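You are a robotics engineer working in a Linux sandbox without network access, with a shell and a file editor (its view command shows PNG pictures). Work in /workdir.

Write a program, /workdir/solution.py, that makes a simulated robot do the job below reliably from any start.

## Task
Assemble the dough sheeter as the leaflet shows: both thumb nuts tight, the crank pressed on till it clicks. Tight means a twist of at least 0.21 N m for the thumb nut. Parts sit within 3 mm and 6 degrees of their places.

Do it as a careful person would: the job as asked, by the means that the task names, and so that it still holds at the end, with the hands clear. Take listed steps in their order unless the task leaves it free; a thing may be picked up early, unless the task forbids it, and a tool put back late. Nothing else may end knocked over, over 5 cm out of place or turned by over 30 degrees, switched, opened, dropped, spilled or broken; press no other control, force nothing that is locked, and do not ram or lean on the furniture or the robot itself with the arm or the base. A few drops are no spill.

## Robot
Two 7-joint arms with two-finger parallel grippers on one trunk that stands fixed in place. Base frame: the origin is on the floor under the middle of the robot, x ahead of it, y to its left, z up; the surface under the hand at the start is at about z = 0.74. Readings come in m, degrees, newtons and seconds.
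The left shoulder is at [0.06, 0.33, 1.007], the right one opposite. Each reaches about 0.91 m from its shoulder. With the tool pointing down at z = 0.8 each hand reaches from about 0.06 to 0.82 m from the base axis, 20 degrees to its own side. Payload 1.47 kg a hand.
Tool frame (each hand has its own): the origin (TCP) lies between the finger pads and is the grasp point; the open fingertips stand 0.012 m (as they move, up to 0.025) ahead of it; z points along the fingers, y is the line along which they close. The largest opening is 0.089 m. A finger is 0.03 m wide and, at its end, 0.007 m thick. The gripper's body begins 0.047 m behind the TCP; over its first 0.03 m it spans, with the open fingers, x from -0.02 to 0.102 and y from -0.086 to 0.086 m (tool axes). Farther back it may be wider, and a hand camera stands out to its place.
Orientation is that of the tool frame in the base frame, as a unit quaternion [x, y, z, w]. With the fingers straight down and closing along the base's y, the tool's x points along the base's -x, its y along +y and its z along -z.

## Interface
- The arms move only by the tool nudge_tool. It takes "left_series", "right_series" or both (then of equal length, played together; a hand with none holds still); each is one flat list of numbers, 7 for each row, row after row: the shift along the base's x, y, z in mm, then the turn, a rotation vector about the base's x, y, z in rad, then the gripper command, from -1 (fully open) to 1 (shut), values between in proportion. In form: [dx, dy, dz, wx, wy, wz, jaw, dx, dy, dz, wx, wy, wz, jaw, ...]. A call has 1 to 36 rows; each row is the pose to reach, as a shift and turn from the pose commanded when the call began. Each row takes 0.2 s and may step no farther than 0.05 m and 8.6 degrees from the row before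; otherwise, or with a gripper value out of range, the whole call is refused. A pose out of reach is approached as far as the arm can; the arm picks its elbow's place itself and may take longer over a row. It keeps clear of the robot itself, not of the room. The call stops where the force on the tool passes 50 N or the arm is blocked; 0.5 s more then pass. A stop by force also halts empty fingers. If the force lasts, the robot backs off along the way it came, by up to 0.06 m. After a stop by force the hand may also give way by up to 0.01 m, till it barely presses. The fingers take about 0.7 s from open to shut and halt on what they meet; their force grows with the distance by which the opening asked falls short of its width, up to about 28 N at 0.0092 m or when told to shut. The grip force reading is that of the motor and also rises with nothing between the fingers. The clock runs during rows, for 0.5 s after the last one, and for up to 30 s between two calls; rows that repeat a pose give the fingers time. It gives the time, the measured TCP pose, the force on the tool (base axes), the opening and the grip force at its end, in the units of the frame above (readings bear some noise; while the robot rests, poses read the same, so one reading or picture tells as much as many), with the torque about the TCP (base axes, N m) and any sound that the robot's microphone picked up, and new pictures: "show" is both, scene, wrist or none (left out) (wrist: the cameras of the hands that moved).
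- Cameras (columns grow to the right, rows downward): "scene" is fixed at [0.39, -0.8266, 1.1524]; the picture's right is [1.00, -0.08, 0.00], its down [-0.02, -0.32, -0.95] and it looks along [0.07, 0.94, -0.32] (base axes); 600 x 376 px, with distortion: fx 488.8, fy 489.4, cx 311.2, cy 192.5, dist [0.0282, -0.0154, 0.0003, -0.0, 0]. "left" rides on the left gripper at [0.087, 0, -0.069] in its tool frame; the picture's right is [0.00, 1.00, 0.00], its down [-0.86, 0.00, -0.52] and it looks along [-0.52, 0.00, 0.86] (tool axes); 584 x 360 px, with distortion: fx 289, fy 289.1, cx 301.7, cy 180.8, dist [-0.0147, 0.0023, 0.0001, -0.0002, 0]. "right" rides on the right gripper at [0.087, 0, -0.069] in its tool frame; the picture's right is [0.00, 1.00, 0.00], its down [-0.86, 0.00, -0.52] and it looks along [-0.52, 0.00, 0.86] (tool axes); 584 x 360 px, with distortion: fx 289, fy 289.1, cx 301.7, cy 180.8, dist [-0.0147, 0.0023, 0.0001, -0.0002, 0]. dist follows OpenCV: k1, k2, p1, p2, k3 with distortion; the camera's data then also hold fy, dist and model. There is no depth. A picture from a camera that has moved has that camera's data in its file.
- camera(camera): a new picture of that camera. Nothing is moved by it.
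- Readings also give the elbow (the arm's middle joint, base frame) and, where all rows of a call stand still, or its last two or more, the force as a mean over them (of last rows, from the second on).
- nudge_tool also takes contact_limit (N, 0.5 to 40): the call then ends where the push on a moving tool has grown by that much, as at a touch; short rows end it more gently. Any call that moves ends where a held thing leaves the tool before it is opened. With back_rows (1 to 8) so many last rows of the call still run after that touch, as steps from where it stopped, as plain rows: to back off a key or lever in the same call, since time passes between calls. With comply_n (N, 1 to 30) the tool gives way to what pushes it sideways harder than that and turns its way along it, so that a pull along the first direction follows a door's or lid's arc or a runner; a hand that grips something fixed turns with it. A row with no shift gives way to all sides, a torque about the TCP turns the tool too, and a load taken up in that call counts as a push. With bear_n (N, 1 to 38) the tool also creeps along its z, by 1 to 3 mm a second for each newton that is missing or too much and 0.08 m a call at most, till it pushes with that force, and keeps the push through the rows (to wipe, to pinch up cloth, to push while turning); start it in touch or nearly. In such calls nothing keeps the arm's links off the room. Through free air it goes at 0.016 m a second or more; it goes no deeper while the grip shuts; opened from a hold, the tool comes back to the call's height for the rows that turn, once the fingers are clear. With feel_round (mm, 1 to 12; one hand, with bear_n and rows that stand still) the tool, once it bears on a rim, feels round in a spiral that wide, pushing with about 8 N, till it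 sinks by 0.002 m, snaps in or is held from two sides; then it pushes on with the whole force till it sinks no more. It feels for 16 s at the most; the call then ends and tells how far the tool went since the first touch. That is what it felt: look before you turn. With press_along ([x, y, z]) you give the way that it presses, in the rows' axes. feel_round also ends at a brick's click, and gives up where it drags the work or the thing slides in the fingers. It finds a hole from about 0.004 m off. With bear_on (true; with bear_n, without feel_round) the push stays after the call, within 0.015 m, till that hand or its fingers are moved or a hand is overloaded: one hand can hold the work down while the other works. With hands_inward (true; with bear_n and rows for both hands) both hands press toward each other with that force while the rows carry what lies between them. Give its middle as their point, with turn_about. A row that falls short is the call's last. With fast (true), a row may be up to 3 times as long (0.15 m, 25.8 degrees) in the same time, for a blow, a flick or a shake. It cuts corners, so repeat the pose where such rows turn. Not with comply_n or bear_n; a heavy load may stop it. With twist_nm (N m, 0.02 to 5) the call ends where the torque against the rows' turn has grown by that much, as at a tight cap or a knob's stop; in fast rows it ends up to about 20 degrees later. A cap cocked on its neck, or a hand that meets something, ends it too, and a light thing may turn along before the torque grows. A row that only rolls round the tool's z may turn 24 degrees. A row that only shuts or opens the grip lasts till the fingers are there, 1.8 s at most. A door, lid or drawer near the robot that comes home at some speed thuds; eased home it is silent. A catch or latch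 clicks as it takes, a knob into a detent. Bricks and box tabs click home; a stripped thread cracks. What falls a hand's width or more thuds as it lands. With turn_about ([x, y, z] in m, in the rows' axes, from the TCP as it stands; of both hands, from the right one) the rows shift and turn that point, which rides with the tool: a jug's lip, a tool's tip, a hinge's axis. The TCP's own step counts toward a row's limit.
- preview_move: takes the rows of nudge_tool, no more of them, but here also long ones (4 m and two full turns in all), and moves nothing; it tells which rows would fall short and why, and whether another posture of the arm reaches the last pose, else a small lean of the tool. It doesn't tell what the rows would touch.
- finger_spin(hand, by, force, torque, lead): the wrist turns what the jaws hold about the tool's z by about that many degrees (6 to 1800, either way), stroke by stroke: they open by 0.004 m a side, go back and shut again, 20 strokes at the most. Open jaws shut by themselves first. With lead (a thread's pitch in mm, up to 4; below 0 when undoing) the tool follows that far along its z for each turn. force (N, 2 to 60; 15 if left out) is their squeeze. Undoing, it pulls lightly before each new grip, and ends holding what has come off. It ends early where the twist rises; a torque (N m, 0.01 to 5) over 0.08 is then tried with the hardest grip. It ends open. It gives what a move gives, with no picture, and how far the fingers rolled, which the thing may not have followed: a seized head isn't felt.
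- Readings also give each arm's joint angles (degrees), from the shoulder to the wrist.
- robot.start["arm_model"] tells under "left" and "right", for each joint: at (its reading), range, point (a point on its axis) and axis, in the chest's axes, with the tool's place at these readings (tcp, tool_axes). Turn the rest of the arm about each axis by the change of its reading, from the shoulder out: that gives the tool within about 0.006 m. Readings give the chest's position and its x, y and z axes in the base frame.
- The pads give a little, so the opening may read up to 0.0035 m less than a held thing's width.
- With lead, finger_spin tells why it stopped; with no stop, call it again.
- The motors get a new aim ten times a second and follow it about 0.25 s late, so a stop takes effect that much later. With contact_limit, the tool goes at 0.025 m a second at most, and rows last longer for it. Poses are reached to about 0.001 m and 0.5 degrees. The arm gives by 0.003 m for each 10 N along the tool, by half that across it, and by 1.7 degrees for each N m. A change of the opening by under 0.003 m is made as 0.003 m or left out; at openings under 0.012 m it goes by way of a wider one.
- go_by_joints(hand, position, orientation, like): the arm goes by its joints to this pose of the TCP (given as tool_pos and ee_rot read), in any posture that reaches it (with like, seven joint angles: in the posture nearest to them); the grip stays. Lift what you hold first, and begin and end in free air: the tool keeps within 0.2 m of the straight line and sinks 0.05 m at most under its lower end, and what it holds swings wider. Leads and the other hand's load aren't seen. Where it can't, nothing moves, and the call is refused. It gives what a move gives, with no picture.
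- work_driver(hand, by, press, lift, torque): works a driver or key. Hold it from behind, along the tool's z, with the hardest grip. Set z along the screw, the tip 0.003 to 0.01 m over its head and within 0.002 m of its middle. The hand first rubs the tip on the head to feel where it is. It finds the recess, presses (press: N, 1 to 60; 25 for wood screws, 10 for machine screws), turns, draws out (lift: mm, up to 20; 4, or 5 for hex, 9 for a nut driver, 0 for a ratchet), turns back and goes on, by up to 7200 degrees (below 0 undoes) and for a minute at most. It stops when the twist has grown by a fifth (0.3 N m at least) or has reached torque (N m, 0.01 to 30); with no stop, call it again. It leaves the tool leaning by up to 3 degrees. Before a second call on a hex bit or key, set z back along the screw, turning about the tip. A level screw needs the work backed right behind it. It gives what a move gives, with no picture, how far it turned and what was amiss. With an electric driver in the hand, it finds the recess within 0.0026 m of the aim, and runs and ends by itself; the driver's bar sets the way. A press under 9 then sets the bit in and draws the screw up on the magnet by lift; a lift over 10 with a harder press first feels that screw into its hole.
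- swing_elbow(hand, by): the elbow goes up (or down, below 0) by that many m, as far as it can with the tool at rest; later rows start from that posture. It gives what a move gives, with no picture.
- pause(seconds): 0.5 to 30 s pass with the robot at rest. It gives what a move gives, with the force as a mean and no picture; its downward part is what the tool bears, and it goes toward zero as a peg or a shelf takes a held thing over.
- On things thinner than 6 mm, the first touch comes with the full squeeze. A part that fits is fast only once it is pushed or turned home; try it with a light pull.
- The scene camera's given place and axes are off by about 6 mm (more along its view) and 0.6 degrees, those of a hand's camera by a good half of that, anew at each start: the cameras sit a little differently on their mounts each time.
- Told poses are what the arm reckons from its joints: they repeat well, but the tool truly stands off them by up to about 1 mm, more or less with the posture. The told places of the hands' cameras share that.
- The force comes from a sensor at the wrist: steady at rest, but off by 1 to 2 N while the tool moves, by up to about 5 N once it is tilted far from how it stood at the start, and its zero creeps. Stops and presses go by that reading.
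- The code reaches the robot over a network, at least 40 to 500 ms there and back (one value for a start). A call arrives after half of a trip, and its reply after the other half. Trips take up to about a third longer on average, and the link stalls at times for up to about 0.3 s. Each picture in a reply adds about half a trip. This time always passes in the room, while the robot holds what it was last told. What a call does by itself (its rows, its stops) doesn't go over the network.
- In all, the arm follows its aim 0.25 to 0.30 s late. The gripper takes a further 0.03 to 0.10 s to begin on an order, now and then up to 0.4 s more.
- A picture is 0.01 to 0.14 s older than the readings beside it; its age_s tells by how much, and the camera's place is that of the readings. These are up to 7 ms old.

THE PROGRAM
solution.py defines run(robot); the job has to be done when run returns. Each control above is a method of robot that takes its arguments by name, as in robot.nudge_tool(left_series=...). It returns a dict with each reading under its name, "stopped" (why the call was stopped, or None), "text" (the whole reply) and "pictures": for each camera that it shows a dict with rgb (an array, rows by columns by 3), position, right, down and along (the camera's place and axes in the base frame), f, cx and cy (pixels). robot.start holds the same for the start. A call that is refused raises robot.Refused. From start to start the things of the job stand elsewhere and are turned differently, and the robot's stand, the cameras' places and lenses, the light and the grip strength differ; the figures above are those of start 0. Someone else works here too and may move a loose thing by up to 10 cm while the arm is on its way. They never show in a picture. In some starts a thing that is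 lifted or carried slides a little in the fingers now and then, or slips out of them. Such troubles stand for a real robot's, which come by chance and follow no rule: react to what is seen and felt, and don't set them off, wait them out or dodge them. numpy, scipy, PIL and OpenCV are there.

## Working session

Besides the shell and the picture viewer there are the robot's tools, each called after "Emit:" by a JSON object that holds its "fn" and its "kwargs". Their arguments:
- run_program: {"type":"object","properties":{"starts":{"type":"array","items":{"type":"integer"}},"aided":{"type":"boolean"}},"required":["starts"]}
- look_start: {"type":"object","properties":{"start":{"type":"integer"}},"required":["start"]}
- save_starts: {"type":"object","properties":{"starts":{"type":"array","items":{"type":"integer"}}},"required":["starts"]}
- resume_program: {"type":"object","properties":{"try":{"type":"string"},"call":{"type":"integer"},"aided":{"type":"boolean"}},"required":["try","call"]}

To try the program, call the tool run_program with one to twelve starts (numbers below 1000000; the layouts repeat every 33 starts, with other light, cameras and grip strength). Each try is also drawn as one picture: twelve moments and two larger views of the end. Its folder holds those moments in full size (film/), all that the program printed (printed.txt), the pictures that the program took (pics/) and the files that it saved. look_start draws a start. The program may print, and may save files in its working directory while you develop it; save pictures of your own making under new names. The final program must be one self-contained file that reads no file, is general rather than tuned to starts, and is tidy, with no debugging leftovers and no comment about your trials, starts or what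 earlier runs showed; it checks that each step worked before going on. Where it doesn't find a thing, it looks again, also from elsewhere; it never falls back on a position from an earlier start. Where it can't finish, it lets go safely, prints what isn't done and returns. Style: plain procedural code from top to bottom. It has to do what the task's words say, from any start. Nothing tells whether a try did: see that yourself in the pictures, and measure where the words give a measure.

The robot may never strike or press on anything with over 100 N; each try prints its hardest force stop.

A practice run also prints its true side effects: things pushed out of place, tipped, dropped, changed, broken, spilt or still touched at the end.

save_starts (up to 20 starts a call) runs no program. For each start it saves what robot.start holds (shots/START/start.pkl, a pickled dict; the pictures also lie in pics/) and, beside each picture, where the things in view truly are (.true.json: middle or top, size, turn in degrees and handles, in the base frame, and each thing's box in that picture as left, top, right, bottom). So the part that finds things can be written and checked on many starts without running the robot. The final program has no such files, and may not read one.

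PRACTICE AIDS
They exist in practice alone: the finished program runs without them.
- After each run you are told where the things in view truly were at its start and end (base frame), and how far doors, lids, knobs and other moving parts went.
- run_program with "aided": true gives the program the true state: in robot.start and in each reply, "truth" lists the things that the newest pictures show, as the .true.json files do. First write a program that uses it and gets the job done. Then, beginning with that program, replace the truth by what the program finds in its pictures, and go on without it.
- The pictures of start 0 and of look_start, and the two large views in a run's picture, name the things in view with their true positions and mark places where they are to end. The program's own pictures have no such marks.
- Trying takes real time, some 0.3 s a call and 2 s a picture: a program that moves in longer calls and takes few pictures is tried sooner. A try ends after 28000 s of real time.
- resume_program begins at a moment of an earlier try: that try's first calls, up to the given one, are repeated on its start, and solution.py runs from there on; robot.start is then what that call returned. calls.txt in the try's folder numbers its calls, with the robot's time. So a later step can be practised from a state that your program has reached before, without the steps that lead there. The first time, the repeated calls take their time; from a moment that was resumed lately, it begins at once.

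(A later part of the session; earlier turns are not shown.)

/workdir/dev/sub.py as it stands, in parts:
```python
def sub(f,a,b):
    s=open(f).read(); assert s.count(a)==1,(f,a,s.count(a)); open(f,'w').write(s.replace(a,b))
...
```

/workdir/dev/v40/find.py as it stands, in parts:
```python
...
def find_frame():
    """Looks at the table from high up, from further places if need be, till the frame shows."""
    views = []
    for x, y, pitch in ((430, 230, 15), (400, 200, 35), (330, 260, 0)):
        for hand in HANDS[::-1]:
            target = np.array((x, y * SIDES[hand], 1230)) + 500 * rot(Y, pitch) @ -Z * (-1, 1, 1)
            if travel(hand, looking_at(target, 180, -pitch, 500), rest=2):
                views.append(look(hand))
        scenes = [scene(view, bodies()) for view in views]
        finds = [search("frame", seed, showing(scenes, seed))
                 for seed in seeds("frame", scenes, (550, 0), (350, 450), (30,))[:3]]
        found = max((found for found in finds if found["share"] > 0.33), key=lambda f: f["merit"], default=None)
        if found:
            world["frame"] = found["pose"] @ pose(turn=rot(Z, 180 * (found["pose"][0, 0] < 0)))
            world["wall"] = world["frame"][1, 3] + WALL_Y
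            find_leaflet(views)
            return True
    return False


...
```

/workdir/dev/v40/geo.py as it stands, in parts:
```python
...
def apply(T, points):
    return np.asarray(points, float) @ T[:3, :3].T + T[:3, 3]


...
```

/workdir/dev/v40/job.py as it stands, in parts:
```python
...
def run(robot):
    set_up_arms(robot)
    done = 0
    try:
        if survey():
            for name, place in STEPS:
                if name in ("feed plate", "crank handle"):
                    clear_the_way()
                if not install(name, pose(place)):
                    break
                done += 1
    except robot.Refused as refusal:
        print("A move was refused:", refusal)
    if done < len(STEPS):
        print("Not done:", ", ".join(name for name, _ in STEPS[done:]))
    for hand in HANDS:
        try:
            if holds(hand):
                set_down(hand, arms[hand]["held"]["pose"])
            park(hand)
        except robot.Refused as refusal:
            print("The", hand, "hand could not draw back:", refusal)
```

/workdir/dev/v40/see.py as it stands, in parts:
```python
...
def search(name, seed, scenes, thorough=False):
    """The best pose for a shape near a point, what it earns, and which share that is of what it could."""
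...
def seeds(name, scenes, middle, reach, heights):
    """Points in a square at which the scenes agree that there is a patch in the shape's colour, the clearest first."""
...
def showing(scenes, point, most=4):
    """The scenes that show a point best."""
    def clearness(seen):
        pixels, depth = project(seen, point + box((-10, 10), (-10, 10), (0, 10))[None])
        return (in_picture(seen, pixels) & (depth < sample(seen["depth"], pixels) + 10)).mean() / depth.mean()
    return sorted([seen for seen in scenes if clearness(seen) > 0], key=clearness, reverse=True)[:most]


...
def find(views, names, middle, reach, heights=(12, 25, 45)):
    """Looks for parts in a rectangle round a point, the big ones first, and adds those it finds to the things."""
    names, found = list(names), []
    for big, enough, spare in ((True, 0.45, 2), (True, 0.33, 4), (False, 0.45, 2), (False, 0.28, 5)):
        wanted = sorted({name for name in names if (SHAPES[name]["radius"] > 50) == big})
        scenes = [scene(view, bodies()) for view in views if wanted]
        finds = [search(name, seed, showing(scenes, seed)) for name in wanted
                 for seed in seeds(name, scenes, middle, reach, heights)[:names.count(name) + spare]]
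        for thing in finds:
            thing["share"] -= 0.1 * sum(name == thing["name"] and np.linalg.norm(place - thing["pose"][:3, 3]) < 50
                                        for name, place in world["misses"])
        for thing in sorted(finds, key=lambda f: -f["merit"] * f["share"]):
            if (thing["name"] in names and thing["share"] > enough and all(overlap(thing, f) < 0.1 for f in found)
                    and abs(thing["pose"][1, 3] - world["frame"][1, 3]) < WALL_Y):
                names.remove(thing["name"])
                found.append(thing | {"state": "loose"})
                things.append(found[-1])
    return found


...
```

```bash
cd /workdir; python3 - <<'EOF'
import glob,re
from collections import Counter
n=0; c=Counter(); picks=Counter()
for f in sorted(glob.glob('runs/*/log.txt')):
    L=open(f).read().split('\n')
    cur=None; tg=None
    for i,l in enumerate(L):
        m=re.search(r'pick_up: (\w+) ([a-z ]+)<',l)
        if m: cur=m.group(2); picks[cur]+=1
        if 'lift_off:' in l: tg=float(l.split()[1])
        if 'left the tool' in l:
            c[cur]+=1
            if cur in ('flour duster','white roller','steel roller'):
                t=float(l.split()[1])
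                at=re.search(r'at (\[.*?\])',l)
                nxt=[x for x in L[i:i+80] if ('search '+cur) in x or ('find' in x and '->' in x and cur+'<' in x)]
                print(f.split('/')[1],cur,'dt',t-tg if tg else None,at and at.group(1),'| next:',(re.search(re.escape(cur)+r'<.*?>s[\d.-]+',nxt[0]).group(0) if nxt else None), [re.search(re.escape(cur)+r'<.*?>s[\d.-]+',x).group(0) for x in nxt[1:2]])
print(c); print(picks)
EOF
```

```text
017_start67 steel roller dt None [89.4 289.6 101.2] | next: steel roller<90.7 289.0 26.3|0 -21 1>s0.50 ['steel roller<90.3 289.1 25.3|0 34 1>s0.54']
017_start67 steel roller dt None [34.7 113.4 194.1] | next: steel roller<52.9 165.7 23.9|4 12 180>s0.50 ['steel roller<52.8 164.5 24.0|-8 20 -1>s0.54']
018_start71 steel roller dt None [68.2 215.0 146.4] | next: steel roller<89.5 278.1 26.5|-0 17 0>s0.54 []
023_start94 flour duster dt None [-86.9 226.5 97.0] | next: flour duster<-82.9 225.6 18.4|-107 -8 -94>s0.63 []
026_start112 white roller dt 4.0 [16.0 229.2 101.6] | next: white roller<34.9 275.5 17.5|-0 -0 -159>s0.63 []
029_start420 steel roller dt 22.0 [28.6 96.1 205.0] | next: steel roller<12.7 37.1 108.8|31 16 23>s0.34 ['steel roller<12.6 37.3 108.6|-53 34 -137>s0.33']
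032_start424 flour duster dt 4.0 [-60.6 -228.0 110.8] | next: flour duster<-60.5 -221.1 29.2|157 -13 -16>s-0.63 ['flour duster<-46.2 -179.9 28.8|-9 2 -150>s-0.61']
032_start426 steel roller dt 4.0 [46.3 144.3 192.5] | next: steel roller<50.5 193.9 18.1|-0 -0 13>s0.50 ['steel roller<50.4 193.4 18.0|-0 -0 13>s0.49']
Counter({'bottom bearing': 7, 'middle bearing': 6, 'steel roller': 5, 'top bearing': 5, 'feed plate': 5, None: 3, 'thumb nut': 2, 'flour duster': 2, 'white roller': 1, 'crank handle': 1, 'top bridge': 1})
Counter({'bottom bearing': 228, 'top bearing': 221, 'middle bearing': 208, 'thumb nut': 199, 'feed plate': 157, 'flour duster': 103, 'steel roller': 93, 'white roller': 80, 'crank handle': 80, 'top bridge': 78})
```

```bash
cd /workdir/dev; cat sub.py; cat mk.sh; cat inj.py | head -40; cat rec.py | head -50; cat fit.py
```

```text
def sub(f,a,b):
    s=open(f).read(); assert s.count(a)==1,(f,a,s.count(a)); open(f,'w').write(s.replace(a,b))
def between(f,a,b,new):
    s=open(f).read(); i=s.index(a); j=s.index(b,i) if b else len(s); open(f,'w').write(s[:i]+new+s[j:])
#!/bin/bash
cd /workdir/dev && python3 build.py geo parts arm fit room see plan find job "$@" && python3 -c "
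import runpy; runpy.run_path('/workdir/solution.py')" && wc -l /workdir/solution.py
def find(*a): log('survey done',world['wall']); raise Abort()
import pickle,json,glob,sys,os
from job import *
from tools import overlay,around,sheet
def run_dir(tag):
    r,s=tag.split('_'); return f'/workdir/runs/{int(r):03d}_start{s}'
def load(tag):
    d=pickle.load(open(run_dir(tag)+'/records.pkl','rb')); d['dir']=run_dir(tag); d['cache']={}
    cams=[int(l.split()[0]) for l in open(d['dir']+'/calls.txt') if l.split()[-1]=='camera']
    files=sorted([f[:-4] for f in glob.glob(d['dir']+'/pics/*.png') if not os.path.basename(f).startswith('000')],key=lambda f:int(os.path.basename(f).split('_')[0]))
    d['files']=dict(zip(cams,files)); d['refused']=[int(l.split()[0]) for l in open(d['dir']+'/log.txt') if 'REFUSED' in l]
    return d
def view_of(d,m):
    key=m['call']
    if key not in d['cache']:
        f=d['files'][key-sum(k<key for k in d['refused'])]
        p=json.load(open(f+'.json')); p['rgb']=cv2.imread(f+'.png')[:,:,::-1]
        d['cache'][key]=make_view(p)['image']
    v=dict(m,image=d['cache'][key]); v['covered']=finger_mask(v); return v
def prepare(d):
    world.clear(); things.clear(); world.update(d['world']); world['clicked']=False
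    class R: start={'chest position':[0,0,1.0068],'chest axes':np.eye(3),'arm_model':d['model']}
    for h in HANDS:
        R.start.update({h+'_tool_pos':[0,0,0],h+'_ee_rot':[0,1,0,0],h+'_grip_width':0,h+'_force':[0,0,0],h+'_elbow':[0,0,0],h+'_joint angles':[0]*7})
    set_up_arms(R)
def known_of(r): return [(SHAPES[n],T) for n,T in r['known']]
def scenes_of(d,r):
    if r['frame'] is not None: world['frame']=r['frame']
    return [scene(view_of(d,m),known_of(r)) for m in r['views']]
def recs(d,call,name=None,kind=None):
    return [r for r in d['records'] if r['views'][-1]['call']==call and (r['name']!='frame' if name is None else r['name']==name) and kind in (None,r['kind'])]
def draw(v,name,T,known=(),half=None,size=420,plain=False):
    c=apply(T,middle_of(name)); dep=project(v,c)[1]
    half=half or min(260,1.5*np.linalg.norm(np.ptp(SHAPES[name]['corners'],axis=0))/2*289/dep+15)
    return overlay(v,[] if plain else [(SHAPES[name],T)],scale=size/2/half,crop=around(v,c,half),others=known,gain=1.15)
if __name__=='__main__':
    d=load(sys.argv[1]); ims=[]; labels=[]
    for a in sys.argv[2:]:
        call,_,name=a.partition(':'); r=recs(d,int(call),name or None)[-1]
        v=view_of(d,r['views'][-1]); ims.append(draw(v,r['name'],r['pose'],known_of(r))); labels.append(f"{call} {r['name']} {r['share']:.2f}")
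    sheet(ims,min(3,len(ims)),labels=labels)
from arm import *

# ----------------------------------------------------------------------------------------------------------------
# Fitting poses to pictures
# ----------------------------------------------------------------------------------------------------------------


def spread(mm, degrees):
    """The weight of a belief in a pose that is good to so many mm and degrees (one figure or one for each axis)."""
    return np.diag(1 / np.r_[np.ones(3) * mm, np.ones(3) * np.radians(degrees)] ** 2)


def edge_terms(view, shape, T, index, reach):
    points, gain, offset, strength = edge_offsets(view, shape, T, index, reach)
    return points, gain, offset, strength / (1 + (2.5 * offset / reach) ** 2) ** 2


def fit(shape, T, views, reaches, belief, others=()):
    """Moves a shape from pose T till its edges lie on those of the views. Returns the pose and the share that do."""
    start, share = T, 0.0
    for k, reach in enumerate(reaches):
        if k % 2 == 0:
            seen = [(view, index) for view in views if len(index := seen_edges(view, shape, T, others)) > 4]
        if not seen:
            return T, 0.0
        H, b, found = belief.copy(), -belief @ twist_between(start, T), []
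        for view, index in seen:
            points, gain, offset, weight = edge_terms(view, shape, T, index, reach)
            J = np.c_[gain, np.cross(points - T[:3, 3], gain)]
            H, b = H + J.T @ (J * weight[:, None]) / reach, b + J.T @ (weight * offset) / reach
            found.append(weight)
        T, share = twisted(T, np.linalg.solve(H, b)), np.concatenate(found).mean()
    return T, share


def calibrate(hand, views, sightings):
    """Finds how the hand's camera really sits on its mount, and the frame's pose, from where each view shows it."""
    shape, count, start = SHAPES["frame"], len(views), sightings[0]
    mount, frame = np.zeros(6), pose(start[:3, 3], swing(start[:3, 2], Z) @ start[:3, :3])
    slips = np.array([twist_between(view["told"], frame @ inverse(T) @ view["eye"])
                      for view, T in zip(views, sightings)])
    beliefs = [spread((3, 3, 6), 0.5), spread(20, (0.1, 0.1, 5))] + [spread(0.4, 0.08)] * count
    start = frame
    for reach in (4, 4, 3, 3, 2, 2, 1.5, 1.5):
        H, b = np.zeros((12 + 6 * count,) * 2), np.zeros(12 + 6 * count)
        for k, (belief, value) in enumerate(zip(beliefs, [mount, twist_between(start, frame), *slips])):
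            H[6 * k:6 * k + 6, 6 * k:6 * k + 6], b[6 * k:6 * k + 6] = belief, -belief @ value
        for k, view in enumerate(views):
            view["eye"] = twisted(view["told"] @ twisted(np.eye(4), mount), slips[k])
            points, gain, offset, weight = edge_terms(view, shape, frame, seen_edges(view, shape, frame), reach)
            lever, axes = np.cross(points - view["eye"][:3, 3], gain), view["told"][:3, :3]
            J = np.c_[-gain @ axes, -lever @ axes, gain, np.cross(points - frame[:3, 3], gain), -gain, -lever]
            columns = np.r_[:12, 12 + 6 * k:18 + 6 * k]
            H[np.ix_(columns, columns)] += J.T @ (J * weight[:, None]) / reach ** 2
            b[columns] += J.T @ (weight * offset) / reach ** 2
        step = np.linalg.solve(H, b)
        mount, frame, slips = mount + step[:6], twisted(frame, step[6:12]), slips + step[12:].reshape(count, 6)
    arms[hand]["mount"] = twisted(np.eye(4), mount)
    for view in views:
        view["eye"] = view["told"] @ arms[hand]["mount"]
    return frame, abs(slips * (1, 1, 1, 250, 250, 250)).max()


def looking_at(target, turn, pitch, distance):
    """The tool pose whose camera looks at a point: turned about z from ahead, pitched up from straight down."""
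    axes = rot(Z, turn) @ rot(Y, 31.2 - pitch) @ DOWN
    return pose(target - axes @ (CAMERA[:3, 3] + distance * CAMERA[:3, 2]), axes)
```

```bash
cd /workdir/dev; python3 - <<'EOF'
from sub import *
sub('see.py','''        finds = [search(name, seed, showing(scenes, seed)) for name in wanted
                 for seed in seeds(name, scenes, middle, reach, heights)[:names.count(name) + spare]]
''','''        finds = [search(name, seed, shown) for name in wanted
                 for seed in seeds(name, scenes, middle, reach, heights)[:names.count(name) + spare]
                 if (shown := showing(scenes, seed))]
''')
sub('find.py','''        finds = [search("frame", seed, showing(scenes, seed))
                 for seed in seeds("frame", scenes, (550, 0), (350, 450), (30,))[:3]]
''','''        finds = [search("frame", seed, shown) for seed in seeds("frame", scenes, (550, 0), (350, 450), (30,))[:3]
                 if (shown := showing(scenes, seed))]
''')
sub('job.py','''    except robot.Refused as refusal:
        print("A move was refused:", refusal)
''','''    except Exception as trouble:
        print("The job broke off:", repr(trouble))
''')
EOF
cat plan.py; sed -n 1,200p geo.py
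```

```text
from see import *

# ----------------------------------------------------------------------------------------------------------------
# Choosing a hand and a grip, and where to set a part down when it cannot go to its seat in one move
# ----------------------------------------------------------------------------------------------------------------


def pinch(axis, width, xs, ys, zs, sideways=9):
    """Two opposite faces that the fingers can close on, given by the patch midway between them."""
    return {"axis": axis, "width": width, "sideways": sideways,
            "patch": np.unique(box(*(np.linspace(*ends, 11) for ends in (xs, ys, zs))), axis=0)}


def bearing_pinches(height):
    xs, ys, zs, flat = (-17, 17), (-11.5, 11.5), (-height / 2, height / 2), (0, 0)
    return [pinch(Y, 23, xs, flat, zs), pinch(X, 34, flat, ys, zs, 5), pinch(Z, height, xs, ys, flat)]


# A part is mounted by its first pinch; the others serve to turn it over.
PINCHES = {
    "bottom bearing": bearing_pinches(18), "middle bearing": bearing_pinches(40), "top bearing": bearing_pinches(25),
    "white roller": [pinch(X, 36, (0, 0), (-55, 55), (-5, 5), 24)],
    "steel roller": [pinch(X, 36, (0, 0), (-55, 55), (-5, 5), 24)],
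    "feed plate": [pinch(Y, 4, (-34, 34), (57.75, 57.75), (4.3, 21.3), 14)],
    "top bridge": [pinch(X, 46, (0, 0), (-65, 65), (0, BRIDGE_THICK), 16)],
    "thumb nut": [pinch(Y, 27.2, (-1, 1), (0, 0), (-3.2, 8), 13)],
    "flour duster": [pinch(Y, 37, (-4, 4), (0, 0), (-12, 23.7))],
    "crank handle": [pinch(Y, 10.2, (-6.3, 6.3), (-17.4, -17.4), (-43, -12), 1),
                     pinch(Z, 22, (-4, 4), (-66, -26), (-55, -55), 6)],
}
ROUND = {"white roller": Y, "steel roller": Y, "thumb nut": Z, "flour duster": Z}
# The turns that leave a part as it is.
SYMMETRIES = {name: [np.eye(3), rot(Z, 180)] for name in PINCHES} | {
    name: [rot(axis, angle) for angle in range(0, 360, 15)] for name, axis in ROUND.items()} | {
    "middle bearing": [np.eye(3), rot(X, 180), rot(Y, 180), rot(Z, 180)], "crank handle": [np.eye(3)]}
# How far before its seat a part is last looked at, and from how near on the seat guides it home.
LEADS = {"bottom bearing": (93, 45), "middle bearing": (75, 40), "top bearing": (35, 12), "white roller": (80, 4),
         "steel roller": (40, 4), "feed plate": (26, 6), "top bridge": (32, 5), "thumb nut": (20, 4.5),
         "flour duster": (22, 6), "crank handle": (26, 6)}
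# From how high a part may slide down into its seat, where the hand has no room to take it all the way.
SLIDES = {"bottom bearing": 45, "middle bearing": 40, "top bearing": 10, "thumb nut": 3, "feed plate": 3}
# How much wider than a part the fingers open, and how far they step away from the bridge as they leave the crank.
GAP, SIDESTEP = 9.0, 3.0


@functools.cache
def grips(name):
    """All ways to hold a part: the tool's poses in the part's axes, the widths, costs, and which will do to mount."""
    shape, found = SHAPES[name], []
    for number, faces in enumerate(PINCHES[name]):
        axis, patch, width = faces["axis"], faces["patch"], faces["width"]
        ways = [rot(axis, angle) @ (X if axis[2] else -Z) for angle in range(0, 360, 15)]
        tools = np.array([pose(patch.mean(axis=0), np.c_[np.cross(y, z), y, z]) @ pose((x, 0, depth - fingertip(width)))
                          for z in ways for y in (axis, -axis) for depth in np.arange(-12, 19, 2.0)
                          for x in np.linspace(-1, 1, 7 if name == "thumb nut" else 5) * faces["sideways"]])
        on_pad = np.einsum("nij,npi->npj", tools[:, :3, :3], patch - tools[:, None, :3, 3]) - Z * fingertip(width)
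        covered = np.clip(np.min([PAD_HALF - abs(on_pad[..., 0]), -on_pad[..., 2], on_pad[..., 2] + PAD_LENGTH],
                                 axis=0) / 3, 0, 1)
        share = covered.sum(axis=1) / covered.sum(axis=1).max()
        lever = np.linalg.norm(covered @ patch / (covered.sum(axis=1)[:, None] + 1e-6) - patch.mean(axis=0), axis=1)
        cost = 3 * (1 - share) ** 2 + lever / 40 + abs(on_pad[..., 0].mean(axis=1)) / 40 + 0.3 * (number > 0)
        good = np.flatnonzero(share > 0.25)
        hand = np.vstack([finger_points(round(width + 2)), finger_points(round(width + GAP)), BODY_POINTS]) + 2 * Z
        for k in good:
            points = apply(tools[k], hand)
            boxed = (points > shape["corners"].min(axis=0)) & (points < shape["corners"].max(axis=0))
            points = points[boxed.all(axis=1)]
            if not len(points) or depth_outside(shape, points).min() > 0:
                found.append((tools[k], width, cost[k], number == 0))
    return dict(zip(("pose", "width", "cost", "mounts"), (np.array(column) for column in zip(*found))))


def some(table, index):
    return {key: column[index] for key, column in table.items()}


def equivalents(name, T):
    """The poses in which a part fills the same space as at T."""
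    axis = T[:3, :3] @ ROUND.get(name, 0 * Z)
    if np.linalg.norm(axis[:2]) > 0.1:
        T = pose(T[:3, 3], swing(T[:3, :3] @ PINCHES[name][0]["axis"], np.cross(Z, axis)) @ T[:3, :3])
        T = T if T[:3, :3] @ ROUND[name] @ axis > 0 else T @ pose(turn=rot(PINCHES[name][0]["axis"], 180))
    return np.array([T @ pose(turn=turn) for turn in SYMMETRIES[name]])


def way_in(name):
    """The direction from a part's seat back along the way it comes."""
    return world["frame"][:3, :3] @ (-Y if name == "crank handle" else Z)


def seat_poses(name, seat):
    if name == "crank handle":
        return np.array([world["frame"] @ seat @ pose(turn=rot(Y, angle)) for angle in range(-120, 121, 15)])
    return equivalents(name, world["frame"] @ seat)


def options(held, poses, maps, most_tilt, most_lift=0, hands=HANDS, approach=None):
    """For each hand, each of a part's poses and each grip: what it costs to have the hand there, and its pose."""
    tools = (poses[:, None] @ held["pose"]).reshape(-1, 4, 4)
    widths, tilts = np.tile(held["width"], len(poses)), np.degrees(np.arccos(np.clip(-tools[:, 2, 2], -1, 1)))
    cost = np.full(len(tools), np.inf)
    for width in np.unique(widths):
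        k = np.flatnonzero((widths == width) & (tilts < most_tilt) & (abs(tools[:, 2, 1]) < 0.55))
        lifts = lifts_needed(maps, tools[k], (width, width + GAP), most_lift)
        costs = lifts / (3 + most_lift / 1.5) + (1.3, 0.3, 0)
        cost[k] = costs.min(axis=1) + 1.8 * tilts[k] / most_tilt + 2 * abs(tools[k, 2, 1])
        tools[k, 2, 3] += np.nan_to_num(lifts[np.arange(len(k)), costs.argmin(axis=1)], posinf=0)
    k, costs = np.flatnonzero(np.isfinite(cost)), np.full((len(HANDS), len(tools)), np.inf)
    for hand in hands if len(k) else ():
        ease = reach(hand, tools[k])[1]
        costs[HANDS.index(hand), k] = np.where(ease > 6, cost[k] + np.maximum(0, 35 - ease) / 15, np.inf)
        if approach is not None:
            costs[HANDS.index(hand), k] += np.clip(12 - postures(hand, pose(approach) @ tools[k])[1], 0, 15) / 6
    return costs.reshape(len(HANDS), len(poses), -1), tools.reshape(len(poses), -1, 4, 4)


def pick_options(name, T, maps, failed=()):
    """For each hand and grip: the least cost of picking a part up that way, and the part's pose that goes with it."""
    poses = equivalents(name, T)
    costs, tools = options(grips(name), poses, maps, 63)
    for tool in failed:
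        alike, gap = (tools * tool)[..., :3, :3].sum(axis=2), np.linalg.norm((tools - tool)[..., :3, 3], axis=2)
        costs += (gap < 15) * (abs(alike).min(axis=2) > 0.9) * np.where(alike[..., 0] > 0, 3, 1)
    return costs.min(axis=1) + grips(name)["cost"], poses[costs.argmin(axis=1)]


def mount_options(name, seat, held, maps, hands=HANDS, leeway=0):
    if name == "crank handle":
        hands, seat = set(hands) & {"right"}, shifted(seat, -SIDESTEP * Y)
    return options(held, seat_poses(name, seat), maps, 34 + 2 * leeway, SLIDES.get(name, 0) + leeway, hands,
                   way_in(name) * (LEADS[name][0] + 25))


def resting(name, down):
    """A part's pose with that side down, above the origin and standing on its level."""
    turn = swing(down, -Z)
    return pose(-turn @ middle_of(name) * (1, 1, 0) - Z * (SHAPES[name]["corners"] @ turn[2]).min(), turn)


def lean_of(name, poses):
    """For a part's poses: 0 if it is the way up that it is mounted, 1 if on its side and 2 if upside down."""
    ups = np.array(SYMMETRIES[name])[:, :, 2]
    return np.round(1 - (poses[..., 2, :3] @ ups.T).max(axis=-1)) * (name != "crank handle")


def rest_options(name, picks):
    """The ways in which a part, picked up at these costs, can be set down in the open: the most upright first."""
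    held, found = grips(name), []
    for down in RESTS[name] + [X, -X] * (name == "feed plate"):
        T = resting(name, down)
        tools = T @ held["pose"]
        tilts = np.degrees(np.arccos(np.clip(-tools[:, 2, 2], -1, 1)))
        lowest = np.array([(hand_cloud((round(width), round(width + GAP)))[0] @ tool[2, :3]).min() + tool[2, 3]
                           for tool, width in zip(tools, held["width"])])
        costs = picks + np.where((tilts < 63) & (lowest > -3.5) & (abs(tools[:, 2, 1]) < 0.1),
                                 tilts / 60 + np.maximum(0, 1.2 - lowest) / 3, np.inf)
        for hand, cost in zip(HANDS, costs):
            best = np.argsort(cost)[:8]
            if np.isfinite(cost[best[0]]):
                found.append((lean_of(name, T), cost[best[0]], hand, T, best[np.isfinite(cost[best])]))
    return sorted(found, key=lambda option: option[:2])


def in_the_way(places, margin):
    """Whether places (frame's axes) lie under the feed plates or in the swing of the crank."""
    x, y = abs(places[..., 0]) - margin, places[..., 1]
    return ((x < 108) & (abs(y) < 100 + margin)) | ((x < 70) & (y < 0) & (y > -185 - margin))


def open_room(maps):
    """A map of the distance to the nearest thing on the board; within things, less the distance to the open."""
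    free = np.uint8(maps[0] < board_level() + 2)
    return cv2.distanceTransform(free, cv2.DIST_L2, 5) - cv2.distanceTransform(1 - free, cv2.DIST_L2, 5)


def free_spots(name, maps):
    """Open places on the board, well apart from each other, with how near each is to things or the edge."""
    grid = np.array([(x, y, 0) for x in range(-140, 91, 10) for y in range(-380, 381, 10)], float)
    radius = np.linalg.norm(SHAPES[name]["corners"] - middle_of(name), axis=1).max()
    grid = grid[~in_the_way(grid, radius + 5)]
    spots = apply(world["frame"], grid)
    room = height_at(open_room(maps), spots) - radius
    crowded = np.maximum(0, 60 - room) / 40 + np.maximum(0, TABLE_FRONT + 150 - grid[:, 0]) / 60
    found = []
    for k in np.argsort(crowded + 0.15 * chance.random(len(room))):
        if room[k] > 8 and len(found) < 12 and all(np.linalg.norm(spots[k] - spot) > 70 for spot, _ in found):
            found.append((spots[k], crowded[k]))
    return found


def stagings(name, picks, maps):
    """A few good moves that set a part down in the open, as upright as can be."""
    spots, found = free_spots(name, maps), []
    for lean, _, hand, T, index in rest_options(name, picks) if spots else ():
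        if len(found) >= 6 and lean > found[-1]["lean"]:
            break
        poses = np.array([pose(spot, rot(Z, yaw)) @ T for spot, _ in spots for yaw in range(0, 360, 30)])
        side = HANDS.index(hand)
        costs = options(some(grips(name), index), poses, maps, 63, 5, [hand])[0][side] + picks[side, index]
        costs += (np.repeat([crowded for _, crowded in spots], 12) + 0.3 * chance.random(len(poses)))[:, None]
        for _ in range(4):
            p, g = np.unravel_index(costs.argmin(), costs.shape)
            if np.isfinite(costs[p, g]):
                found.append({"hand": hand, "grip": index[g], "spot": poses[p], "cost": costs[p, g], "lean": lean})
            costs[p // 12 * 12:p // 12 * 12 + 12] += 1
            costs[p % 12::12] += 1.5
            costs[p] = np.inf
    return sorted(found, key=lambda move: (move["lean"], move["cost"]))[:8]


def plan(thing, seat):
    """The next move for a loose thing on its way to a seat (or just into the open, with no seat); or None."""
    name, maps = thing["name"], relief(bodies(thing))
    held, mounts = grips(name), np.full((len(HANDS), len(grips(name)["cost"])), np.inf)
    if seat is not None:
        mounts[:, held["mounts"]] = mount_options(name, seat, some(held, held["mounts"]), maps)[0].min(axis=1)
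    picks, poses = pick_options(name, thing["pose"], maps, thing.get("failed", ()))
    picks[HANDS.index(world["turn"])] -= 0.4
    side, grip = np.unravel_index((picks + mounts).argmin(), picks.shape)
    best = {"hand": HANDS[side], "grip": grip, "spot": None, "cost": (picks + mounts).min()}
    for move in stagings(name, picks, maps) if best["cost"] > 8 else ():
        if move["cost"] + 3 < best["cost"]:
            after = pick_options(name, move["spot"], maps)[0]
            rest = (after + mounts).min()
            if not np.isfinite(rest):
                rest = min([20 + 10 * lean + cost for lean, cost, *_ in rest_options(name, after)], default=80)
            if move["cost"] + 2 + rest < best["cost"]:
                best = move | {"cost": move["cost"] + 2 + rest}
    if not np.isfinite(best["cost"]):
        return None
    return best | {"pose": poses[HANDS.index(best["hand"]), best["grip"]], "grip": some(held, best["grip"])}


def plan_drag(thing):
    """A hand, its pose with shut fingers on top of a thing, and a shift that takes the thing to more room; or None."""
    shape, known, shut = SHAPES[thing["name"]], bodies(thing), {"pose": np.eye(4)[None], "width": np.zeros(1)}
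    maps, tops = relief(known), relief([(shape, thing["pose"])])[0]
    inner = cv2.erode(tops, np.ones((5, 5)))
    cells = chance.choice(np.argwhere(inner > tops.min()), 16)
    turns = [rot(Z, yaw) @ rot(Y, tilt) @ DOWN for yaw in range(0, 360, 30) for tilt in (-40, -20, 0, 20, 40)]
    on_tip = [pose(turn=turn) @ pose((PAD_HALF * round(1.5 * turn[2, 0]), 0, -fingertip(0))) for turn in turns]
    tools = np.array([pose((*(cell + MAP_CORNER), tops[tuple(cell)])) @ tool for cell in cells for tool in on_tip])
    costs, tools = options(shut, tools, relief(bodies()), 63, 8)
    costs = costs[..., 0] + np.repeat((tops - inner)[tuple(cells.T)].clip(0, 6) / 3, len(turns))
    k = np.argsort(costs.min(axis=0))[:60]
    room = open_room(maps)
    points, best, least = apply(thing["pose"], shape["edges"][::5, 0]), None, np.inf
    for way in (length * rot(Z, angle) @ X for angle in range(0, 360, 20) for length in (25, 55)):
        swept = np.vstack([points + share * way for share in (0.15, 0.4, 0.7, 1)])
        blocked = np.any([depth_outside(body, apply(inverse(T), swept)) < -2 for body, T in known], axis=0).mean()
        on_board = ground(centre_of(thing) + 1.3 * way) > board_level() - 1
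        total = (costs[:, k] + 60 * blocked + 3 * (not on_board) + chance.random()
                 - height_at(room, points + way).clip(-50, 50).mean() / 6)
        for share in (0.5, 1):
            total += options(shut, pose(share * way) @ tools[k, 0], maps, 63, 2)[0][..., 0] / 4
        if total.min() < least:
            side, n = np.unravel_index(total.argmin(), total.shape)
            best, least = (HANDS[side], tools[k[n], 0], way), total.min()
    return best
"""Assembles the dough sheeter in the leaflet's order, with the two hand cameras and the wrists' force sensors.

Each part is found by fitting its shape to pictures, picked up, lined up with its seat by sight, put in by touch and
then looked at in its seat. A part that slips or has been moved is looked for again.
"""
import functools

import cv2
import numpy as np
from scipy.optimize import least_squares
from scipy.spatial import ConvexHull, cKDTree
from scipy.spatial.transform import Rotation

# ----------------------------------------------------------------------------------------------------------------
# Poses (4 x 4 matrices, lengths in mm)
# ----------------------------------------------------------------------------------------------------------------

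X, Y, Z = np.eye(3)


def pose(place=(0, 0, 0), turn=np.eye(3)):
    T = np.eye(4)
    T[:3, :3], T[:3, 3] = turn, place
    return T


def rot(axis, degrees):
    return Rotation.from_rotvec(unit(axis) * np.radians(degrees)).as_matrix()


def unit(v):
    v = np.asarray(v, float)
    return v / np.maximum(np.linalg.norm(v, axis=-1, keepdims=True), 1e-12)


def inverse(T):
    return pose(-T[:3, :3].T @ T[:3, 3], T[:3, :3].T)


def apply(T, points):
    return np.asarray(points, float) @ T[:3, :3].T + T[:3, 3]


def apply_each(poses, points):
    """The points under each of many poses: poses by points by 3."""
    return points @ poses[:, :3, :3].transpose(0, 2, 1) + poses[:, None, :3, 3]


def shifted(T, by):
    return pose(T[:3, 3] + by, T[:3, :3])


def rotvec(turn):
    return Rotation.from_matrix(turn).as_rotvec()


def twisted(T, twist):
    """T shifted by twist[:3] and turned about its own origin by the rotation vector twist[3:]."""
    return pose(T[:3, 3] + twist[:3], Rotation.from_rotvec(twist[3:]).as_matrix() @ T[:3, :3])


def twist_between(A, B):
    return np.r_[B[:3, 3] - A[:3, 3], rotvec(B[:3, :3] @ A[:3, :3].T)]


def apart(A, B):
    """Distance in mm and angle in degrees between two poses."""
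    twist = twist_between(A, B)
    return np.linalg.norm(twist[:3]), np.degrees(np.linalg.norm(twist[3:]))


def swing(a, b):
    """The shortest turn that takes direction a to direction b."""
    a, b = unit(a), unit(b)
    axis = np.cross(a, b)
    if np.linalg.norm(axis) < 1e-8:
        axis = np.cross(a, X if abs(a[0]) < 0.9 else Y)
    return rot(axis, np.degrees(np.arccos(np.clip(a @ b, -1, 1))))


# ----------------------------------------------------------------------------------------------------------------
# Shapes: unions of convex pieces, with points along their edges for fitting them to pictures
# ----------------------------------------------------------------------------------------------------------------

def box(xs, ys, zs):
    return np.array([(x, y, z) for x in xs for y in ys for z in zs], float)


def circle(radius, z, at=(0, 0), sides=32):
    a = (np.arange(sides) + 0.5) * 2 * np.pi / sides
    return np.c_[at[0] + radius * np.cos(a), at[1] + radius * np.sin(a), np.full(sides, z)]


def lathe(profile, at=(0, 0), sides=32):
    return np.vstack([circle(radius, z, at, sides) for radius, z in profile])


def rectangle(half_x, half_y, z, at=(0, 0)):
    return np.array([(at[0] + i * half_x, at[1] + j * half_y, z) for i, j in ((1, 1), (-1, 1), (-1, -1), (1, -1))])


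def along_line(a, b, step):
    count = max(1, round(np.linalg.norm(b - a) / step))
    return a + np.outer((np.arange(count) + 0.5) / count, b - a)


def skin(pieces, step):
    """Points about a step apart on the faces and edges of convex pieces."""
    points = []
    for piece in pieces:
        for a, b, c in piece[ConvexHull(piece).simplices]:
            a, b, c = min(((a, b, c), (b, c, a), (c, a, b)), key=lambda t: np.linalg.norm(t[1] - t[2]))
            for share in np.linspace(0, 1, 2 + int(2 * max(np.linalg.norm(b - a), np.linalg.norm(c - a)) / step)):
                p, q = a + share * (b - a), a + share * (c - a)
                points.append(np.linspace(p, q, 2 + int(2 * np.linalg.norm(q - p) / step)))
    points = np.vstack([*pieces, *points])
    first = np.unique(np.round(points / step), axis=0, return_index=True)[1]
    return np.vstack([points[first], *[piece for piece in pieces if len(piece) <= 16]])


def depth_outside(shape, points):
    """How far points (in the shape's axes) lie outside it; negative inside."""
    heights = points @ shape["planes"][:, :3].T + shape["planes"][:, 3]
    return np.maximum.reduceat(heights, shape["starts"], axis=1).min(axis=1)


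def make_shape(pieces, marks=(), step=2.0):
    """pieces: corner points of convex solids; marks: (closed outline, normal) of rims that lie in a face."""
    planes, starts, edges = [], [], []
    for piece in pieces:
        hull = ConvexHull(piece)
        starts.append(len(planes))
        planes += list(np.unique(hull.equations.round(5) + 0.0, axis=0))
        for i, others in enumerate(hull.neighbors):
            for k, j in enumerate(others):
                n, m = hull.equations[i, :3], hull.equations[j, :3]
                if i < j and n @ m < 0.99999:
                    a, b = piece[np.delete(hull.simplices[i], k)]
                    edges += [(p, unit(b - a), n, m) for p in along_line(a, b, step)]
    shape = {"planes": np.array(planes), "starts": np.array(starts)}
    edges = np.array(edges)
    point, way, n = edges[:, 0], edges[:, 1], edges[:, 2]
    angles = (np.arange(36) + 0.5) * np.pi / 18
    filled = np.mean([depth_outside(shape, point + 0.2 * (np.cos(a) * n + np.sin(a) * np.cross(way, n))) < 1e-4
                      for a in angles], axis=0)
    rounded = (edges[:, 2] * edges[:, 3]).sum(axis=1) > 0.92
    keep = np.where(rounded, filled < 0.52, (abs(filled - 0.5) > 0.1) & (filled < 0.9))
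    twins = cKDTree(point).query_pairs(0.05, output_type="ndarray")
    keep[twins[keep[twins[:, 0]], 1]] = False
    edges, rounded = edges[keep], rounded[keep]
    for outline, normal in marks:
        rim = [(p, unit(b - a), normal, normal) for a, b in zip(outline, np.roll(outline, 1, axis=0))
               for p in along_line(a, b, step)]
        edges, rounded = np.concatenate([edges, rim]), np.r_[rounded, np.zeros(len(rim), bool)]
    corners = np.vstack(pieces)
    corners = corners[ConvexHull(corners).vertices]
    shape.update(edges=edges, rounded=rounded, corners=corners, pieces=pieces, step=step,
                 radius=np.linalg.norm(corners, axis=1).max())
    return shape


def ray_hits(shape, eye, points):
    """For the rays from eye to points (shape's axes): the share of the way at which each enters each piece."""
    planes, starts = shape["planes"].astype(np.float32), shape["starts"]
    at_eye = (planes[:, :3] @ eye + planes[:, 3] + 0.08).astype(np.float32)
    fall = (eye - points).astype(np.float32) @ planes[:, :3].T
    share = at_eye / np.where(abs(fall) < 1e-6, np.float32(1e-6), fall)
    enter = np.maximum.reduceat(np.where(fall > -1e-6, share, -np.inf), starts, axis=1)
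    leave = np.minimum.reduceat(np.where(fall > -1e-6, np.inf, share), starts, axis=1)
    return np.where((enter < leave) & (leave > 0), enter, np.inf)


def hidden(eye, points, bodies):
    """Which points are covered, seen from eye, by the bodies (pairs of shape and pose)."""
    covered = np.zeros(len(points), bool)
    ways = unit(points - eye)
    for shape, T in bodies:
        centre = T[:3, 3] - eye
        near = ~covered & (centre @ centre - (ways @ centre) ** 2 < shape["radius"] ** 2)
        if near.any():
            back = inverse(T)
            covered[near] = ray_hits(shape, apply(back, eye), apply(back, points[near])).min(axis=1) < 1
    return covered


# ----------------------------------------------------------------------------------------------------------------
# Pictures and the fitting of shapes to their edges
# ----------------------------------------------------------------------------------------------------------------

def make_view(picture):
    """A picture freed of its distortion, with its camera's told pose."""
    K = np.array([[picture["f"], 0, picture["cx"]], [0, picture.get("fy", picture["f"]), picture["cy"]], [0, 0, 1]])
    height, width = picture["rgb"].shape[:2]
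    maps = cv2.initUndistortRectifyMap(K, np.array(picture.get("dist", np.zeros(5)), float), None, K,
                                       (width, height), cv2.CV_32FC1)
    image = cv2.remap(picture["rgb"].astype(np.float32), *maps, cv2.INTER_CUBIC, borderMode=cv2.BORDER_REPLICATE)
    axes = Rotation.from_matrix(np.c_[picture["right"], picture["down"], picture["along"]]).as_matrix()
    return {"image": cv2.GaussianBlur(np.clip(image, 0, 255), (0, 0), 0.6), "K": K,
            "eye": pose(1000 * np.array(picture["position"]), axes)}
```

```bash
cd /workdir; sed -n '/pick_up: .*flour duster/,$p' runs/032_start424/log.txt | cut -c1-200 | head -50; grep -l "Not done.*duster\|Not done: flour" runs/*/printed.txt | head -20; cat runs/041_start1006/pics/852_left.json | head -c 600
```

```text
 680 1462  pick_up: right flour duster<189.5 -78.2 5.5|1 90 -1>s0.56 <189.5 -78.2 5.5|1 90 -1> grip(w37 c0.5 tip[6.0 0.0 1.4] z[1.0 0.0 0.0])
 684 1484   refind flour duster (684) [-0.0 -0.1 -0.6 -0.0 -0.6 0.0] 0.49 err[-0.2 1.0 -0.6]t89
 687 1490   jaws right 0 -> 36.30 F [0.6 -0.1 0.8]
 687 1490   lift_off: right
 688 1492   =lift_off True
 688 1492  =pick_up True
 688 1492  set_down: right <-70.0 -230.1 18.6|69 69 -69>
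 692 1498   refind flour duster (692) [0.1 0.5 -0.5 -0.1 -0.0 0.1] 0.44 err[0.3 0.5 -0.4]t89
 694 1502   >>  TOUCH right at [-70.1 -231.4 34.9] F [0.1 0.4 1.2] w 36.30
 695 1503   jaws right 45.00 -> 45.60 F [0.1 0.2 1.2]
 697 1505  =set_down True
 697 1505  inspect: flour duster<-69.5 -229.6 16.8|69 69 -69>s0.00
 703 1512   search flour duster<-69.3 -230.5 17.5|69 69 -69>s0.49 True err[-0.1 0.4 -0.1]t89
 703 1512   refind flour duster (700, 703) [0.2 -0.7 0.5 0.3 0.5 -0.2] 0.43 err[-0.2 0.5 -0.3]t89
 703 1512  =inspect True
 703 1512  plan flour duster<-69.3 -230.5 17.5|69 69 -69>s0.49 <0.0 0.0 160.0|0 0 0> -> (right c5.0 grip(w37 c1.4 tip[-4.8 0.0 -3.8] z[0.5 0.0 -0.9]) tool<-65.0 -247.6 33.8|-93 -80 -39> spot=None)
 703 1512  pick_up: right flour duster<-69.3 -230.5 17.5|69 69 -69>s0.49 <-69.3 -230.5 17.5|62 80 -80> grip(w37 c1.4 tip[-4.8 0.0 -3.8] z[0.5 0.0 -0.9])
 707 1529   refind flour duster (707) [-0.6 0.8 -0.6 -0.2 -0.0 0.0] 0.51 err[-0.8 1.2 -0.7]t89
 710 1534   jaws right 0 -> 36.30 F [-0.2 -0.3 1.9]
 710 1534   lift_off: right
 711 1536   =lift_off True
 711 1536  =pick_up True
 711 1536  put_in: right <0.0 0.0 160.0|0 0 0>
 711 1536   choose_goal right <0.0 0.0 160.0|0 0 0> -> (<0.0 0.0 160.0|0 0 -120>, 0.00)
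 713 1538   >>  stopped in row 5 (right hand): the held thing left the tool right at [-60.6 -228.0 110.8] F [0.4 -0.6 1.5] w 0.00
 713 1538   travel right <8.6 14.9 224.0|139 80 -37> -> False
 713 1538   line_up right <0.0 0.0 160.0|0 0 0> -> None
 713 1538  =put_in False
 713 1538  inspect: flour duster<-65.1 -213.1 20.9|56 76 -85>s0.00
 715 1543   >>  heard: thud right at [-74.2 -207.9 114.6] F [0.1 0.0 0.7] w 88.80
 719 1548   search flour duster<-60.5 -221.1 29.2|157 -13 -16>s-0.63 False err[484.7 334.6 763.7]t89
 719 1548   refind flour duster (716, 719) [0.4 -0.2 -6.2 -0.2 -0.1 -0.2] -0.24 err[480.5 342.6 749.1]t89
 722 1555   search flour duster<-46.2 -179.9 28.8|-9 2 -150>s-0.61 False err[499.0 375.7 763.1]t89
 722 1555   refind flour duster (716, 719, 722) [0.2 -0.1 -0.0 -0.4 0.0 0.5] -0.27 err[480.3 342.7 755.3]t89
 722 1555   lose flour duster<-65.1 -213.1 20.9|56 76 -85>s0.00 -> None
 722 1555   find (flour duster) -> ()
 722 1555  =inspect False
 722 1555  hunt: flour duster
 728 1566   find (flour duster) -> ()
 738 1578   >> swing_elbow  right at [-100.4 -361.3 228.3] F [-0.1 -0.1 1.2] w 88.80
 741 1581   find (flour duster) -> ()
 760 1607   find (flour duster) -> ()
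 775 1630   find (flour duster) -> ()
 790 1658   find (flour duster) -> ()
 811 1685   find (flour duster) -> ()
 844 1726   find (flour duster) -> (flour duster<-30.1 -35.0 34.6|69 67 -70>s0.51)
 844 1726  =hunt True
 844 1726  inspect: flour duster<-30.1 -35.0 34.6|69 67 -70>s0.51
 848 1738   >> swing_elbow  right at [-144.5 -460.5 337.2] F [0.6 -0.1 0.9] w 88.80
 856 1750   search flour duster<-42.0 12.0 37.4|64 62 -72>s0.35 False err[503.6 567.8 771.9]t89
runs/017_start66/printed.txt
runs/017_start67/printed.txt
runs/023_start88/printed.txt
runs/026_start116/printed.txt
runs/026_start118/printed.txt
runs/035_start1004/printed.txt
{"position": [0.5237, 0.4328, 0.9135], "right": [-1.0, -0.0076, 0.0064], "down": [-0.0098, 0.8753, -0.4836], "along": [-0.0019, -0.4836, -0.8753], "f": 289.0, "cx": 301.7, "cy": 180.8, "fy": 289.1, "dist": [-0.0147, 0.0023, 0.0001, -0.0002, 0], "model": "radial", "age_s": 0.039}
```

```bash
cd /workdir; python3 - <<'EOF'
import glob,re,numpy as np
from scipy.spatial.transform import Rotation as R
for f in sorted(glob.glob('runs/0[2-4]*/log.txt')):
    if int(f[5:8])<23: continue
    out=[]
    for l in open(f):
        m=re.search(r' pick_up: (\w+) flour duster<(\S+) (\S+) (\S+)\|(\S+) (\S+) (\S+)>',l)
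        if m:
            v=[float(x) for x in m.groups()[1:]]; a=R.from_rotvec(np.radians(v[3:])).apply([0,0,1])
            out.append(f"({v[0]:.0f},{v[1]:.0f}) "+('U' if a[2]>.8 else 'D' if a[2]<-.8 else f"L{np.degrees(np.arctan2(a[1],a[0])):.0f}"))
        if 'left the tool' in l and out: out.append('SLIP')
    if out: print(f.split('/')[1][:3],f.split('/')[1][9:],' '.join(out),end=' | ')
EOF
grep -n "duster" dev/parts.py
```

```text
023 75 (25,-169) U (-100,220) U | 023 76 (23,-198) U (-129,211) U | 023 87 (-139,-310) U | 023 94 (189,-80) L-1 (-99,219) L31 SLIP (-83,226) L31 | 024 121 (-176,-64) U | 024 77 (-137,-103) U | 024 84 (-137,-71) U | 024 98 (-138,-83) U (-119,-16) U | 025 107 (149,-146) U | 025 115 (166,-148) L3 (-80,380) L149 | 025 124 (-172,-272) U | 025 126 (36,-147) U (-79,229) U | 025 129 (150,-82) U | 026 111 (-138,-8) U | 026 112 (-164,-16) U | 026 113 (21,-171) U (-10,-229) U | 026 163 (-56,178) U | 027 116 (-144,222) U | 027 118 (-146,-23) U | 027 119 (-171,56) U | 027 123 (-170,-81) U | 027 125 (70,-156) U | 027 128 (149,42) U | 028 132 (-159,-70) U | 028 133 (-152,-45) U | 028 147 (50,-147) U (-82,199) U | 028 200 (-165,-107) U | 028 234 (62,-148) U (-62,178) U | 028 301 (-133,-106) U | 029 404 (149,-146) U | 029 408 (-137,-8) U | 029 412 (166,-148) L3 (90,280) L91 | 029 416 (-172,55) U | 029 420 (-169,-82) U | 030 400 (-133,-106) U | 030 401 (26,-211) U | 030 405 (24,-169) U (-60,281) U | 030 414 (-137,-71) U | 030 419 (187,52) L0 (-80,211) L180 | 030 423 (36,-148) U (-61,174) U | 032 423 (36,-148) U (-59,191) U | 032 424 (190,-78) L-1 (-69,-230) L-90 SLIP | 032 426 (151,-83) U | 032 427 (-57,178) U | 032 428 (-138,-83) U | 033 425 (149,42) U | 033 429 (-158,-71) U | 033 430 (-152,-45) U | 033 431 (-165,-106) U | 033 432 (60,-148) U (-78,212)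 U | 033 433 (-133,-106) U | 034 425 (149,43) U (150,41) U | 034 434 (26,-211) U (26,-211) U | 034 435 (-145,-102) U (-145,-101) U | 034 436 (179,-75) L-3 (0,-241) L-60 (-140,-189) U (-139,-189) U | 040 443 (21,-171) U (-9,-240) U | 040 446 (-142,222) U | 040 448 (-146,-26) U | 040 450 (-138,-310) U | 040 451 (-174,-63) U | 040 454 (-172,-272) U | 65:def duster_shape():
96:    "flour duster": duster_shape(), "crank handle": crank_shape(),
105:    "thumb nut": ["dark"], "flour duster": ["flour", "steel"], "crank handle": ["steel", "steel", "red"],
110:    "thumb nut": [-Z, Z, X], "flour duster": [-Z, Z, X], "crank handle": [X, -X], "feed plate": [-Z, Z]}
114:              "flour duster": [pose((0, 0, z), rot(X, 180)) for z in (0, -13.8)]}
```

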